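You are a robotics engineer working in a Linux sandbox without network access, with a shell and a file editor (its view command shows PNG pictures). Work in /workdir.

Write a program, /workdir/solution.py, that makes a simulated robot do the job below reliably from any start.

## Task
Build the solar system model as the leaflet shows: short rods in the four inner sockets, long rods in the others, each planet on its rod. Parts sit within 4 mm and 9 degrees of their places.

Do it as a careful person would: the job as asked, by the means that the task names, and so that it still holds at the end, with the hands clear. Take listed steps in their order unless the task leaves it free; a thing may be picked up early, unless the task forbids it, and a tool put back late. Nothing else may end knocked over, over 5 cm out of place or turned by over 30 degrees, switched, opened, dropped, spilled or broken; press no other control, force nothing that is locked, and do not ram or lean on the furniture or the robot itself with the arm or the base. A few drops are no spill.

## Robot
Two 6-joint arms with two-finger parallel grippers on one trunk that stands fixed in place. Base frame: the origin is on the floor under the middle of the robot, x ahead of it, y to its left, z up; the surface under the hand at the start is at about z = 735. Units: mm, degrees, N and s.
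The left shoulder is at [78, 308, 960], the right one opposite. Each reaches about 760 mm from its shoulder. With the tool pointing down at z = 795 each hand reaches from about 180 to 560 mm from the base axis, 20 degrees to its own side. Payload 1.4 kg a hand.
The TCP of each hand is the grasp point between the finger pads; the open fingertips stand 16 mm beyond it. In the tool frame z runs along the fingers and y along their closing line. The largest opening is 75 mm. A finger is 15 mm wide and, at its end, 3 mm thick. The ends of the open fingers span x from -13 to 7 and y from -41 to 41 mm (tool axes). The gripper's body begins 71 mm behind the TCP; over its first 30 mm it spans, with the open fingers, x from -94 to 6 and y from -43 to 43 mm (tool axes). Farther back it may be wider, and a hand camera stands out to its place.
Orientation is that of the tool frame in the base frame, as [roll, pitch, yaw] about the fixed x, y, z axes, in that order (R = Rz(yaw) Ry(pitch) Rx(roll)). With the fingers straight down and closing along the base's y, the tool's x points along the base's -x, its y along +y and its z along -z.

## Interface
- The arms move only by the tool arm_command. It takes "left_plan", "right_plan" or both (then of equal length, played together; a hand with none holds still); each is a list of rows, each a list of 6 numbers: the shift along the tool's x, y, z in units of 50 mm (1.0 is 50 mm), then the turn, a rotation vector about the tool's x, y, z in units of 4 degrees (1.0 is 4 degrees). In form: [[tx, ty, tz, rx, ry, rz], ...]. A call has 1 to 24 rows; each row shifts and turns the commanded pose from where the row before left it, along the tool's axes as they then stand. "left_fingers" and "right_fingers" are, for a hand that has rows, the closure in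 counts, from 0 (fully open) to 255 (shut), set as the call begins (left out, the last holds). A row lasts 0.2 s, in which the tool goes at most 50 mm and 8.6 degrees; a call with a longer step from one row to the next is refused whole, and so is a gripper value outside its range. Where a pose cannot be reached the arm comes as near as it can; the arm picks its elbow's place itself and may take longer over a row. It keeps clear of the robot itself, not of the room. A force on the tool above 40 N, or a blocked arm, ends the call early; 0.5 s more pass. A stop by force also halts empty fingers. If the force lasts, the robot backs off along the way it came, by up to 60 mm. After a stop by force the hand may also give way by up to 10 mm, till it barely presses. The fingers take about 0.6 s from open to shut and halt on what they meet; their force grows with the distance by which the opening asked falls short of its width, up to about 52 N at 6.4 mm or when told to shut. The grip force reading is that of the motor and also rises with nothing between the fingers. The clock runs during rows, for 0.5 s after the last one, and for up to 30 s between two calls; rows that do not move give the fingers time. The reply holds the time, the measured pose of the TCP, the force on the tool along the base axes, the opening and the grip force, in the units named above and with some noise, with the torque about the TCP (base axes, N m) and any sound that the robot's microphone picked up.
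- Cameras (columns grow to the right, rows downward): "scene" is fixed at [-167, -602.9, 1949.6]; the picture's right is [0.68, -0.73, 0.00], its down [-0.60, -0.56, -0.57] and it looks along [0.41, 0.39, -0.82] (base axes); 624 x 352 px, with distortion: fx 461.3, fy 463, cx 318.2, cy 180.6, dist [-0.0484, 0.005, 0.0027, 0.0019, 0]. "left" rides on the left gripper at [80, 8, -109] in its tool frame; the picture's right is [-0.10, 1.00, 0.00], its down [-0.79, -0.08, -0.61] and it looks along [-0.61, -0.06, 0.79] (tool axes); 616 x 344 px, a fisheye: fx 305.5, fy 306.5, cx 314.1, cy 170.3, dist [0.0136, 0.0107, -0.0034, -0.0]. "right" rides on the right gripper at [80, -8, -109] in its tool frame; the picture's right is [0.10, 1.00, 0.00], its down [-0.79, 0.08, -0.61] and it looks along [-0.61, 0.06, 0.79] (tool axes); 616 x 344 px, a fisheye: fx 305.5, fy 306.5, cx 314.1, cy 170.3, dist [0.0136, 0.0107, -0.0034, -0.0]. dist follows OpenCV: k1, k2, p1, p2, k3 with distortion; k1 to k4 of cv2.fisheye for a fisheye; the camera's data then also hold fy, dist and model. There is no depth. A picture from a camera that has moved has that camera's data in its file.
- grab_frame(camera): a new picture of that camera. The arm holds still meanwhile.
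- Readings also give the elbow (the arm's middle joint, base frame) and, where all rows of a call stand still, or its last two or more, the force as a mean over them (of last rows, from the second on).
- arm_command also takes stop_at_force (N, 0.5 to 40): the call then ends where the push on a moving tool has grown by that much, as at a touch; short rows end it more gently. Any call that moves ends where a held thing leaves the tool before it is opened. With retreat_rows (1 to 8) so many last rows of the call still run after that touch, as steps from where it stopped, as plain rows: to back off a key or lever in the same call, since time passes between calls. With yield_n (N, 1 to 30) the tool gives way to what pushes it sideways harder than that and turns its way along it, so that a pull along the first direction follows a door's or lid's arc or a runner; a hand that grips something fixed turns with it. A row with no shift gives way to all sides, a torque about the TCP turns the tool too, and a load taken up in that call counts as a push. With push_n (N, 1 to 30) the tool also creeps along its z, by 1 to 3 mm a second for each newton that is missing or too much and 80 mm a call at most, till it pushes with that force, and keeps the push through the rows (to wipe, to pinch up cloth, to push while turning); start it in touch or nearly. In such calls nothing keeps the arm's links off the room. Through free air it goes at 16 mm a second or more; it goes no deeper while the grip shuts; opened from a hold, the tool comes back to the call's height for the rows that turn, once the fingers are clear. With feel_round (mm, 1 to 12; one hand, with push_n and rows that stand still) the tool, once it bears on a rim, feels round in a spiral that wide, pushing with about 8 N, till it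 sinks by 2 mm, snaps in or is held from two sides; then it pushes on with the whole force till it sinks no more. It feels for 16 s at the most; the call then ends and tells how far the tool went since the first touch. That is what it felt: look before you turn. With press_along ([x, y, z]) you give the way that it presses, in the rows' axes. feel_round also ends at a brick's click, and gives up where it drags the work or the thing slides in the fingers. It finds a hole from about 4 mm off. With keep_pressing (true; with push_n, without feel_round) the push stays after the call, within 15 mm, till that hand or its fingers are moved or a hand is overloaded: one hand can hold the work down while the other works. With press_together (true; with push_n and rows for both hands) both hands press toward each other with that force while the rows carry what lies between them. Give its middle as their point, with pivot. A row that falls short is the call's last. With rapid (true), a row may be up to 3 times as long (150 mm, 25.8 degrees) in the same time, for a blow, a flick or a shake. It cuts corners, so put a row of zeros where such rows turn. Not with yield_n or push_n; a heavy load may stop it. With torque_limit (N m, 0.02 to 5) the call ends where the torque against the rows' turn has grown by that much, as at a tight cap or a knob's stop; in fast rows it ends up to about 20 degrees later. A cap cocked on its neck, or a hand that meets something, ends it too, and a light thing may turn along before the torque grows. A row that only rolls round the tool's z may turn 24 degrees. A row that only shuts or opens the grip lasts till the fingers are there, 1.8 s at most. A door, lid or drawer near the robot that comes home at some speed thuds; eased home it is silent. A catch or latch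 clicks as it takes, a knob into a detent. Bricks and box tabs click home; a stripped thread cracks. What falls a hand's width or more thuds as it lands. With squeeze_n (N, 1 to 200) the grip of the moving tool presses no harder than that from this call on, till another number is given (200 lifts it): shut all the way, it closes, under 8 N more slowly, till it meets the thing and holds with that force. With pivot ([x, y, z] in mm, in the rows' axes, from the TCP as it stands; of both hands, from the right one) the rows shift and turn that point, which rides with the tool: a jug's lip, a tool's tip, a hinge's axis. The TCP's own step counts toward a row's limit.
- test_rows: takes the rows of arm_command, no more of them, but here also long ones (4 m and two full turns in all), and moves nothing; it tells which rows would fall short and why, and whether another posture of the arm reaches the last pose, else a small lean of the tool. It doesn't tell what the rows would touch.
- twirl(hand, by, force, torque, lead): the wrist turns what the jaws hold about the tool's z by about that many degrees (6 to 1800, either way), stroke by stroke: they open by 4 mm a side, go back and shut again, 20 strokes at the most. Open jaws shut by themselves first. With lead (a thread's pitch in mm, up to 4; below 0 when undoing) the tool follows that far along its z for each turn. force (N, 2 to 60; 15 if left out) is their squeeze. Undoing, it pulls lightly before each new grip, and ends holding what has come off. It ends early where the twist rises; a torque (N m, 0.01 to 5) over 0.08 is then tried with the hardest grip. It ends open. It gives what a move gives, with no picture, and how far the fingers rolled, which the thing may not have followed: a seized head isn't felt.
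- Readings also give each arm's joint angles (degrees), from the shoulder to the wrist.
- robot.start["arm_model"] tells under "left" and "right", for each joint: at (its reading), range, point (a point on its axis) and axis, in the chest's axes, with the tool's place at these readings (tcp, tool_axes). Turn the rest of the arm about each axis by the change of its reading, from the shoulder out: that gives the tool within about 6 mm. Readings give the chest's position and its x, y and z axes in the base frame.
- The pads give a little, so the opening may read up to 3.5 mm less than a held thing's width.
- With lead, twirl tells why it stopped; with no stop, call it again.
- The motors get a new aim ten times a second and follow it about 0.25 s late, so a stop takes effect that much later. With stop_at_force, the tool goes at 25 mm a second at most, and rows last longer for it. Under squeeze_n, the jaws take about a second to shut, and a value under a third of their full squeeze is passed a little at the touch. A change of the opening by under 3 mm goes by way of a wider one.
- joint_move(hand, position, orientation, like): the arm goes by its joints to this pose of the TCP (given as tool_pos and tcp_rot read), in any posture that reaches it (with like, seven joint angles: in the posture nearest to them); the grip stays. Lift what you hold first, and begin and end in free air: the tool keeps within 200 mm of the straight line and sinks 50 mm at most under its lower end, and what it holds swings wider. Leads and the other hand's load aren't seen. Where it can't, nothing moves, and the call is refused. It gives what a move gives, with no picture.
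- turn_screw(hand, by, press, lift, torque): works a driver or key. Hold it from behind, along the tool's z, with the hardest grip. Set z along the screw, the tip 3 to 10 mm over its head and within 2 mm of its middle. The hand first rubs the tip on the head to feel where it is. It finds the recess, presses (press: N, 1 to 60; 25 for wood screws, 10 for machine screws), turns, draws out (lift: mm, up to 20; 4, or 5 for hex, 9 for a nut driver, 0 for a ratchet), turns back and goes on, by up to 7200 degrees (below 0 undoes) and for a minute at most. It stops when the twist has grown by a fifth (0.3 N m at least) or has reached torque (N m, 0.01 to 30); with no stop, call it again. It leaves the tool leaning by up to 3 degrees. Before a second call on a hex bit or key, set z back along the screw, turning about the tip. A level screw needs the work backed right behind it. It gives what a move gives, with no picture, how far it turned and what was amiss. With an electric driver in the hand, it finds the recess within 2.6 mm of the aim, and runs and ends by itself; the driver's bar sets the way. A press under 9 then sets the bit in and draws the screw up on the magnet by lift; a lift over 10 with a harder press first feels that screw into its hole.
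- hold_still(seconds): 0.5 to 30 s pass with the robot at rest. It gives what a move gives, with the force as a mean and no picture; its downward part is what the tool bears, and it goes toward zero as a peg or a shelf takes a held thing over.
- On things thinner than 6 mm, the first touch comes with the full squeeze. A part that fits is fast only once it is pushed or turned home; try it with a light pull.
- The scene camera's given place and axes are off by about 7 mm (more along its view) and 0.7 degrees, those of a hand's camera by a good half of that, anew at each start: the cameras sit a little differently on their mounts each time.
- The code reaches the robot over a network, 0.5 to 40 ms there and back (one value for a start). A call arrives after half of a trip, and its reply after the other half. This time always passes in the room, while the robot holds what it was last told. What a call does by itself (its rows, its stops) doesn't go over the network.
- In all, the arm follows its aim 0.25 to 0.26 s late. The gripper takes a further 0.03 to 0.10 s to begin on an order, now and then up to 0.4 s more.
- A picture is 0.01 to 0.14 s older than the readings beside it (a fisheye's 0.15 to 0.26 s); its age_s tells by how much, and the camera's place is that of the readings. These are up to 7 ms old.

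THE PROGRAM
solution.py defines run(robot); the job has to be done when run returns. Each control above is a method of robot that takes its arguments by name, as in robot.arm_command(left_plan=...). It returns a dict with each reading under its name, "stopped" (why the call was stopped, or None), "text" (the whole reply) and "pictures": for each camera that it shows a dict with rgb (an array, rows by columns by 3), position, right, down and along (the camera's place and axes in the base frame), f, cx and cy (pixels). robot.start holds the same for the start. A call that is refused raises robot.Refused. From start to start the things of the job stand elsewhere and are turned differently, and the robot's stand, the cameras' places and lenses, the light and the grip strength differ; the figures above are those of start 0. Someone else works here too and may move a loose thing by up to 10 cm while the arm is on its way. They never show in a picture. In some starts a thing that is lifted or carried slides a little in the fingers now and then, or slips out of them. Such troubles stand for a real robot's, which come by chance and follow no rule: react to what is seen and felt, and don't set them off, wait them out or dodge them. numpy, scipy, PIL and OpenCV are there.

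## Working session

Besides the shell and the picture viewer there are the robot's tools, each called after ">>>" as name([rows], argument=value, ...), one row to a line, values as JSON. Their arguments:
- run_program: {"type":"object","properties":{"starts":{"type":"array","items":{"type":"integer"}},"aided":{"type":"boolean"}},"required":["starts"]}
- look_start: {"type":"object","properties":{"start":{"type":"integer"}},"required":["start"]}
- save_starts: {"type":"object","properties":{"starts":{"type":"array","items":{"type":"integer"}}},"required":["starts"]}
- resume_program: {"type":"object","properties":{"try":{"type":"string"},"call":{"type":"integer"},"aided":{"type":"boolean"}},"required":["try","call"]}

Start 0 reads:
time: 0.0
left_tool_pos: [290.6, 424.3, 1019.1]
left_tcp_rot: [179.2, 0.2, -179.5]
left_force: [0.2, 0.1, 0.9]
left_torque: [0.0, 0.0, -0.03]
left_gripper_width: 74.9
left_finger_force: 0.0
left_joint angles: [-24.0, 6.6, 0.0, 88.7, 84.2, 90.6, -23.5]
left_elbow: [105.9, 319.9, 1222.1]
right_tool_pos: [293.6, -157.7, 1021.4]
right_tcp_rot: [179.6, 0.1, -179.7]
right_force: [0.4, -1.3, -0.5]
right_torque: [0.04, 0.0, 0.01]
right_gripper_width: 74.9
right_finger_force: 0.1
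right_joint angles: [27.0, 9.2, 0.0, 85.2, 85.4, 89.7, 26.8]
right_elbow: [114.8, -272.0, 1220.9]
chest position: [-0.1, 0.1, 960.2]
chest axes: [[1.0, 0.0004, 0.0], [-0.0004, 1.0, 0.0], [0.0, 0.0, 1.0]]
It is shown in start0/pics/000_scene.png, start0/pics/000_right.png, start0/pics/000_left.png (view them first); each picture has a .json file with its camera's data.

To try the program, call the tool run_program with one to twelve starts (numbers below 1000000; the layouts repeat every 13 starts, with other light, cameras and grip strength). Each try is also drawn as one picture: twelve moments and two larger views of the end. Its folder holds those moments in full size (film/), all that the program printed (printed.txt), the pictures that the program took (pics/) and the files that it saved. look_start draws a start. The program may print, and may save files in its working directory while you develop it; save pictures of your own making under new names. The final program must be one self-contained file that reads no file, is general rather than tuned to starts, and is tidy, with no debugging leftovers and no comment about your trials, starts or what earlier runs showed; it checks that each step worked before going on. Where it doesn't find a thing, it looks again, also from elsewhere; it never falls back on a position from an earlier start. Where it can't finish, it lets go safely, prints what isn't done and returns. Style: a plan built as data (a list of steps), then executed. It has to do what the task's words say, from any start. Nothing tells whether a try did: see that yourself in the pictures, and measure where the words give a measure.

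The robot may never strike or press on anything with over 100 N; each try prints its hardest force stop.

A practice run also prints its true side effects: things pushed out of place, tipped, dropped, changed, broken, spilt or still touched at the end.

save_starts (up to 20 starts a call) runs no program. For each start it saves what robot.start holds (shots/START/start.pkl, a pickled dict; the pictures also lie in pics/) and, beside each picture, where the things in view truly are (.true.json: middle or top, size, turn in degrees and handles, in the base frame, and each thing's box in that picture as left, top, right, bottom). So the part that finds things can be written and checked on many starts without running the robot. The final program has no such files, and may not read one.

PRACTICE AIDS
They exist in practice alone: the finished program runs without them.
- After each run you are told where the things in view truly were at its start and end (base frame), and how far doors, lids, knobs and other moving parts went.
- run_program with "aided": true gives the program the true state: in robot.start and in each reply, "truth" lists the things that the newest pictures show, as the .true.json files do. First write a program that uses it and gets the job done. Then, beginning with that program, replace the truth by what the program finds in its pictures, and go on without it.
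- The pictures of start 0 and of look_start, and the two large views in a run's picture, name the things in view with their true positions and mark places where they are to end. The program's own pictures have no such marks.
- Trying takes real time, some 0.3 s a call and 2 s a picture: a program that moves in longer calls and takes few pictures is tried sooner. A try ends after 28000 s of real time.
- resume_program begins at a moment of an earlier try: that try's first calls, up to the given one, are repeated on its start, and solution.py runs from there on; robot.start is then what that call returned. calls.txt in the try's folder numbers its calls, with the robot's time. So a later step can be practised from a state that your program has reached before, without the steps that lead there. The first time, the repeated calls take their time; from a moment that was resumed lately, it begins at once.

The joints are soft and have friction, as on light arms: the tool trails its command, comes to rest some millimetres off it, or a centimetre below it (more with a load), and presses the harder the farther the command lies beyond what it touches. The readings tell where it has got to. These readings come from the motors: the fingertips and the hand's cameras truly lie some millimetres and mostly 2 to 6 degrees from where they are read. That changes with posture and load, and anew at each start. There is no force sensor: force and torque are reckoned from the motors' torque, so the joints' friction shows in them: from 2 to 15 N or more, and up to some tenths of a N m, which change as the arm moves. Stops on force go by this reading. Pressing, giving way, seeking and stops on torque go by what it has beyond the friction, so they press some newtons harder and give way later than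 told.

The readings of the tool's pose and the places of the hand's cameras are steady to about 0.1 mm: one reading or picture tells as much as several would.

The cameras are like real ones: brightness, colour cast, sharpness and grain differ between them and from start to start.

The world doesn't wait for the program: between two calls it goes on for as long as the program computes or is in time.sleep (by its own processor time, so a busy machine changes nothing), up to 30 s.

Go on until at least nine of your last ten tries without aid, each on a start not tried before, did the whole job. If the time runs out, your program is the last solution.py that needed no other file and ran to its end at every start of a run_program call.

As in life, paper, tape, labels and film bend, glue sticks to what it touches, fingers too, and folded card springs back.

```bash
cd /workdir; ls -laR . | head -50; nproc; free -g; python3 -c "import cv2, numpy, scipy; print(cv2.__version__, numpy.__version__, scipy.__version__)"
```

```text
.:
total 16
drwxr-xr-x  4 agent agent 4096 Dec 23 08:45 .
drwxr-xr-x 22 root  root  4096 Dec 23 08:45 ..
drwxr-xr-x  2 agent agent 4096 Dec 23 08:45 pics
drwxr-xr-x  3 agent agent 4096 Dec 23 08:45 start0

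./pics:
total 8
drwxr-xr-x 2 agent agent 4096 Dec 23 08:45 .
drwxr-xr-x 4 agent agent 4096 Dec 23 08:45 ..

./start0:
total 12
drwxr-xr-x 3 agent agent 4096 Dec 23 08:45 .
drwxr-xr-x 4 agent agent 4096 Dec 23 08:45 ..
drwxr-xr-x 2 agent agent 4096 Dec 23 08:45 pics

./start0/pics:
total 968
drwxr-xr-x 2 agent agent   4096 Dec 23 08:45 .
drwxr-xr-x 3 agent agent   4096 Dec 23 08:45 ..
-rw-r--r-- 1 agent agent    271 Jan  1  1970 000_left.json
-rw-r--r-- 1 agent agent 289765 Jan  1  1970 000_left.png
-rw-r--r-- 1 agent agent    270 Jan  1  1970 000_right.json
-rw-r--r-- 1 agent agent 313525 Jan  1  1970 000_right.png
-rw-r--r-- 1 agent agent    271 Jan  1  1970 000_scene.json
-rw-r--r-- 1 agent agent 362736 Jan  1  1970 000_scene.png
2
               total        used        free      shared  buff/cache   available
Mem:               3           0           3           0           0           3
Swap:              0           0           0
4.12.0 2.3.5 1.16.1
```

View /workdir/start0/pics/000_scene.png

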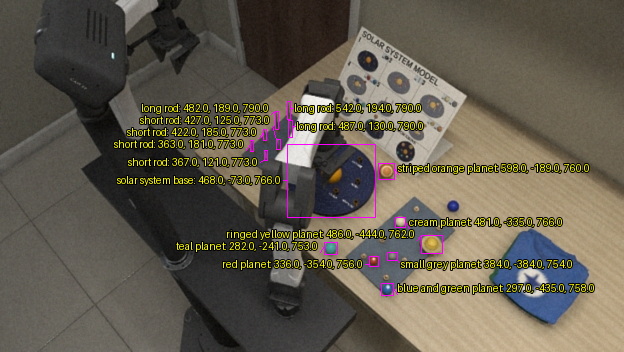

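View /workdir/start0/pics/000_right.png

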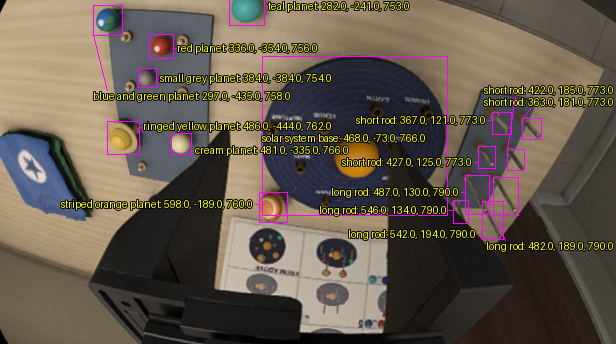

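View /workdir/start0/pics/000_left.png

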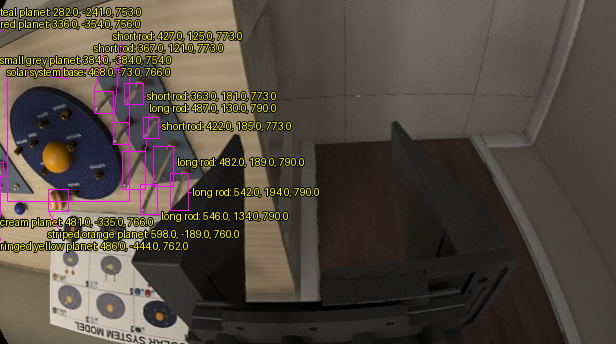

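>>> save_starts(starts=[0,1,2,3,4,5,6,7,8,9,10,11,12])

```text
shots/0: start.pkl, pics/000_scene.true.json, pics/000_right.true.json, pics/000_left.true.json
shots/1: start.pkl, pics/000_scene.true.json, pics/000_right.true.json, pics/000_left.true.json
shots/2: start.pkl, pics/000_scene.true.json, pics/000_right.true.json, pics/000_left.true.json
shots/3: start.pkl, pics/000_scene.true.json, pics/000_right.true.json, pics/000_left.true.json
shots/4: start.pkl, pics/000_scene.true.json, pics/000_right.true.json, pics/000_left.true.json
shots/5: start.pkl, pics/000_scene.true.json, pics/000_right.true.json, pics/000_left.true.json
shots/6: start.pkl, pics/000_scene.true.json, pics/000_right.true.json, pics/000_left.true.json
shots/7: start.pkl, pics/000_scene.true.json, pics/000_right.true.json, pics/000_left.true.json
shots/8: start.pkl, pics/000_scene.true.json, pics/000_right.true.json, pics/000_left.true.json
shots/9: start.pkl, pics/000_scene.true.json, pics/000_right.true.json, pics/000_left.true.json
shots/10: start.pkl, pics/000_scene.true.json, pics/000_right.true.json, pics/000_left.true.json
shots/11: start.pkl, pics/000_scene.true.json, pics/000_right.true.json, pics/000_left.true.json
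shots/12: start.pkl, pics/000_scene.true.json, pics/000_right.true.json, pics/000_left.true.json
```

```bash
cd /workdir; cat start0/pics/*.json; ls -R shots | head -40
```

```text
{"position": [209.9, 428.7, 1128.6], "right": [0.0902, 0.9958, 0.0136], "down": [0.7849, -0.0796, 0.6144], "along": [0.6129, -0.0447, -0.7888], "f": 305.5, "cx": 314.1, "cy": 170.3, "fy": 306.5, "dist": [0.0136, 0.0107, -0.0034, -0.0], "model": "fisheye", "age_s": 0.222}{"position": [213.4, -166.1, 1131.1], "right": [-0.1007, 0.9949, 0.006], "down": [0.7855, 0.0758, 0.6142], "along": [0.6106, 0.0666, -0.7891], "f": 305.5, "cx": 314.1, "cy": 170.3, "fy": 306.5, "dist": [0.0136, 0.0107, -0.0034, -0.0], "model": "fisheye", "age_s": 0.231}{"position": [-167.0, -602.9, 1949.6], "right": [0.6849, -0.7287, 0.0], "down": [-0.6, -0.564, -0.5674], "along": [0.4134, 0.3886, -0.8235], "f": 461.3, "cx": 318.2, "cy": 180.6, "fy": 463.0, "dist": [-0.0484, 0.005, 0.0027, 0.0019, 0], "model": "radial", "age_s": 0.052}shots:
0
1
10
11
12
2
3
4
5
6
7
8
9

shots/0:
pics
start.pkl

shots/0/pics:
000_left.json
000_left.png
000_left.true.json
000_right.json
000_right.png
000_right.true.json
000_scene.json
000_scene.png
000_scene.true.json

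shots/1:
pics
start.pkl

shots/1/pics:
000_left.json
000_left.png
000_left.true.json
000_right.json
000_right.png
```

```bash
cd /workdir; python3 -c "
import pickle,json,pprint
s=pickle.load(open('shots/0/start.pkl','rb'))
for k,v in s.items():
    if k=='pictures':
        for c,p in v.items(): print(c,{a:(b if a!='rgb' else b.shape) for a,b in p.items()})
    else: print(k,repr(v))
"; cat shots/0/pics/000_right.true.json
```

```text
stopped None
text 'time: 0.0\nleft_tool_pos: [290.6, 424.3, 1019.1]\nleft_tcp_rot: [179.2, 0.2, -179.5]\nleft_force: [0.2, 0.1, 0.9]\nleft_torque: [0.0, 0.0, -0.03]\nleft_gripper_width: 74.9\nleft_finger_force: 0.0\nleft_joint angles: [-24.0, 6.6, 0.0, 88.7, 84.2, 90.6, -23.5]\nleft_elbow: [105.9, 319.9, 1222.1]\nright_tool_pos: [293.6, -157.7, 1021.4]\nright_tcp_rot: [179.6, 0.1, -179.7]\nright_force: [0.4, -1.3, -0.5]\nright_torque: [0.04, 0.0, 0.01]\nright_gripper_width: 74.9\nright_finger_force: 0.1\nright_joint angles: [27.0, 9.2, 0.0, 85.2, 85.4, 89.7, 26.8]\nright_elbow: [114.8, -272.0, 1220.9]\nchest position: [-0.1, 0.1, 960.2]\nchest axes: [[1.0, 0.0004, 0.0], [-0.0004, 1.0, 0.0], [0.0, 0.0, 1.0]]'
time 0.0
left_tool_pos [290.6, 424.3, 1019.1]
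left_tcp_rot [179.2, 0.2, -179.5]
left_force [0.2, 0.1, 0.9]
left_torque [0.0, 0.0, -0.03]
left_gripper_width 74.9
left_finger_force 0.0
left_joint angles [-24.0, 6.6, 0.0, 88.7, 84.2, 90.6, -23.5]
left_elbow [105.9, 319.9, 1222.1]
right_tool_pos [293.6, -157.7, 1021.4]
right_tcp_rot [179.6, 0.1, -179.7]
right_force [0.4, -1.3, -0.5]
right_torque [0.04, 0.0, 0.01]
right_gripper_width 74.9
right_finger_force 0.1
right_joint angles [27.0, 9.2, 0.0, 85.2, 85.4, 89.7, 26.8]
right_elbow [114.8, -272.0, 1220.9]
chest position [-0.1, 0.1, 960.2]
chest axes [[1.0, 0.0004, 0.0], [-0.0004, 1.0, 0.0], [0.0, 0.0, 1.0]]
scene {'position': array([-167. , -602.9, 1949.6]), 'right': array([ 0.6849, -0.7287,  0.    ]), 'down': array([-0.6   , -0.564 , -0.5674]), 'along': array([ 0.4134,  0.3886, -0.8235]), 'f': 461.3, 'cx': 318.2, 'cy': 180.6, 'fy': 463.0, 'dist': array([-0.0484,  0.005 ,  0.0027,  0.0019,  0.    ]), 'model': 'radial', 'age_s': 0.052, 'rgb': (352, 624, 3)}
right {'position': array([ 213.4, -166.1, 1131.1]), 'right': array([-0.1007,  0.9949,  0.006 ]), 'down': array([0.7855, 0.0758, 0.6142]), 'along': array([ 0.6106,  0.0666, -0.7891]), 'f': 305.5, 'cx': 314.1, 'cy': 170.3, 'fy': 306.5, 'dist': array([ 0.0136,  0.0107, -0.0034, -0.    ]), 'model': 'fisheye', 'age_s': 0.231, 'rgb': (344, 616, 3)}
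left {'position': array([ 209.9,  428.7, 1128.6]), 'right': array([0.0902, 0.9958, 0.0136]), 'down': array([ 0.7849, -0.0796,  0.6144]), 'along': array([ 0.6129, -0.0447, -0.7888]), 'f': 305.5, 'cx': 314.1, 'cy': 170.3, 'fy': 306.5, 'dist': array([ 0.0136,  0.0107, -0.0034, -0.    ]), 'model': 'fisheye', 'age_s': 0.222, 'rgb': (344, 616, 3)}
arm_model {'left': {'at': [-24.01, 6.57, 0.0, 88.69, 84.23, 90.64, -23.54], 'range': [[-148.0, 173.0], [-88.0, 118.0], [0.0, 0.0], [2.0, 175.0], [-88.0, 88.0], [2.0, 178.0], [-118.0, 118.0]], 'point': [[60.0, 300.0, -40.9], [78.3, 308.1, 0.0], [78.3, 308.1, 0.0], [105.9, 320.4, 262.3], [333.8, 421.9, 299.5], [370.4, 438.3, 225.9], [334.5, 422.7, 190.3]], 'axis': [[0.0, 0.0, -1.0], [-0.4069, 0.9135, 0.0], [0.0, 0.0, 0.0], [-0.4069, 0.9135, 0.0], [-0.4069, 0.9135, 0.0], [0.9134, 0.4069, 0.009], [-0.0036, -0.0139, 0.9999]], 'slides': [False, False, False, False, False, False, False], 'tcp': [291.0, 424.1, 59.1], 'tool_axes': [[-1.0, -0.0083, -0.0037], [-0.0083, 0.9999, 0.0138], [0.0036, 0.0139, -0.9999]]}, 'right': {'at': [27.01, 9.16, 0.0, 85.23, 85.36, 89.69, 26.77], 'range': [[-148.0, 173.0], [-88.0, 118.0], [0.0, 0.0], [2.0, 175.0], [-88.0, 88.0], [2.0, 178.0], [-118.0, 118.0]], 'point': [[60.0, -300.0, -40.9], [77.8, -290.9, 0.0], [77.8, -290.9, 0.0], [115.3, -271.8, 260.6], [337.0, -158.8, 301.7], [372.5, -140.7, 227.8], [337.3, -158.4, 192.4]], 'axis': [[0.0, 0.0, 1.0], [-0.4542, 0.8909, 0.0], [0.0, 0.0, 0.0], [-0.4542, 0.8909, 0.0], [-0.4542, 0.8909, 0.0], [-0.8909, -0.4542, -0.0042], [0.0013, 0.0068, -1.0]], 'slides': [False, False, False, False, False, False, False], 'tcp': [293.5, -157.7, 61.3], 'tool_axes': [[-1.0, -0.0042, -0.0013], [-0.0042, 1.0, 0.0067], [0.0013, 0.0068, -1.0]]}}
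{"time_s": 0.0, "things": [{"name": "solar system base", "centre": [468.0, -73.0, 766.0], "size": [280.0, 280.0, 62.0], "yaw": -87.0, "tilt": 0, "foot_top_z": [735.0, 797.0], "box": [262, 56, 447, 215]}, {"name": "short rod", "centre": [363.0, 181.0, 773.0], "size": [8.0, 8.0, 60.0], "yaw": -86.0, "tilt": 0, "foot_top_z": [743.0, 803.0], "box": [522, 118, 541, 139]}, {"name": "small grey planet", "centre": [384.0, -384.0, 754.0], "size": [24.0, 24.0, 22.0], "yaw": -58.0, "tilt": 0, "foot_top_z": [743.0, 765.0], "box": [138, 68, 156, 87]}, {"name": "short rod", "centre": [367.0, 121.0, 773.0], "size": [8.0, 8.0, 60.0], "yaw": -86.0, "tilt": 0, "foot_top_z": [743.0, 803.0], "box": [492, 112, 511, 134]}, {"name": "cream planet", "centre": [481.0, -335.0, 766.0], "size": [31.0, 31.0, 29.0], "yaw": -94.0, "tilt": 0, "foot_top_z": [751.0, 780.0], "box": [171, 133, 191, 154]}, {"name": "short rod", "centre": [422.0, 185.0, 773.0], "size": [8.0, 8.0, 60.0], "yaw": -86.0, "tilt": 0, "foot_top_z": [743.0, 803.0], "box": [507, 149, 524, 170]}, {"name": "blue and green planet", "centre": [297.0, -435.0, 758.0], "size": [32.0, 32.0, 30.0], "yaw": -39.0, "tilt": 0, "foot_top_z": [743.0, 773.0], "box": [93, 5, 122, 35]}, {"name": "short rod", "centre": [427.0, 125.0, 773.0], "size": [8.0, 8.0, 60.0], "yaw": -86.0, "tilt": 0, "foot_top_z": [743.0, 803.0], "box": [478, 146, 495, 168]}, {"name": "red planet", "centre": [336.0, -354.0, 756.0], "size": [27.0, 27.0, 25.0], "yaw": 4.0, "tilt": 0, "foot_top_z": [743.0, 768.0], "box": [149, 34, 173, 58]}, {"name": "long rod", "centre": [482.0, 189.0, 790.0], "size": [8.0, 8.0, 95.0], "yaw": -86.0, "tilt": 0, "foot_top_z": [743.0, 838.0], "box": [493, 177, 518, 215]}, {"name": "striped orange planet", "centre": [598.0, -189.0, 760.0], "size": [50.0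, 50.0, 49.0], "yaw": -19.0, "tilt": 41, "foot_top_z": [718.0, 801.0], "box": [259, 192, 287, 222]}, {"name": "long rod", "centre": [487.0, 130.0, 790.0], "size": [8.0, 8.0, 95.0], "yaw": -86.0, "tilt": 0, "foot_top_z": [743.0, 838.0], "box": [465, 175, 489, 214]}, {"name": "ringed yellow planet", "centre": [486.0, -444.0, 762.0], "size": [58.0, 58.0, 39.0], "yaw": 90.0, "tilt": 0, "foot_top_z": [743.0, 782.0], "box": [107, 121, 139, 154]}, {"name": "long rod", "centre": [542.0, 194.0, 790.0], "size": [8.0, 8.0, 95.0], "yaw": -86.0, "tilt": 0, "foot_top_z": [743.0, 838.0], "box": [482, 201, 503, 239]}, {"name": "teal planet", "centre": [282.0, -241.0, 753.0], "size": [37.0, 37.0, 36.0], "yaw": 5.0, "tilt": 0, "foot_top_z": [735.0, 771.0], "box": [229, -8, 264, 25]}, {"name": "long rod", "centre": [546.0, 134.0, 790.0], "size": [8.0, 8.0, 95.0], "yaw": -86.0, "tilt": 0, "foot_top_z": [743.0, 838.0], "box": [453, 200, 468, 223]}]}
```

```bash
cd /workdir; mkdir -p v; python3 -c "
import cv2,numpy as np
for cam in ['scene','right','left']:
    ims=[cv2.imread(f'shots/{i}/pics/000_{cam}.png') for i in range(13)]
    print([im.shape for im in ims])
    ims.append(ims[0]*0);ims.append(ims[0]*0)
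    cv2.imwrite(f'v/all_{cam}.png',np.vstack([np.hstack(ims[i*3:i*3+3]) for i in range(5)]))
"
```

```text
[(352, 624, 3), (352, 624, 3), (352, 624, 3), (352, 624, 3), (352, 624, 3), (352, 624, 3), (352, 624, 3), (352, 624, 3), (352, 624, 3), (352, 624, 3), (352, 624, 3), (352, 624, 3), (352, 624, 3)]
[(344, 616, 3), (344, 616, 3), (344, 616, 3), (344, 616, 3), (344, 616, 3), (344, 616, 3), (344, 616, 3), (344, 616, 3), (344, 616, 3), (344, 616, 3), (344, 616, 3), (344, 616, 3), (344, 616, 3)]
[(344, 616, 3), (344, 616, 3), (344, 616, 3), (344, 616, 3), (344, 616, 3), (344, 616, 3), (344, 616, 3), (344, 616, 3), (344, 616, 3), (344, 616, 3), (344, 616, 3), (344, 616, 3), (344, 616, 3)]
```

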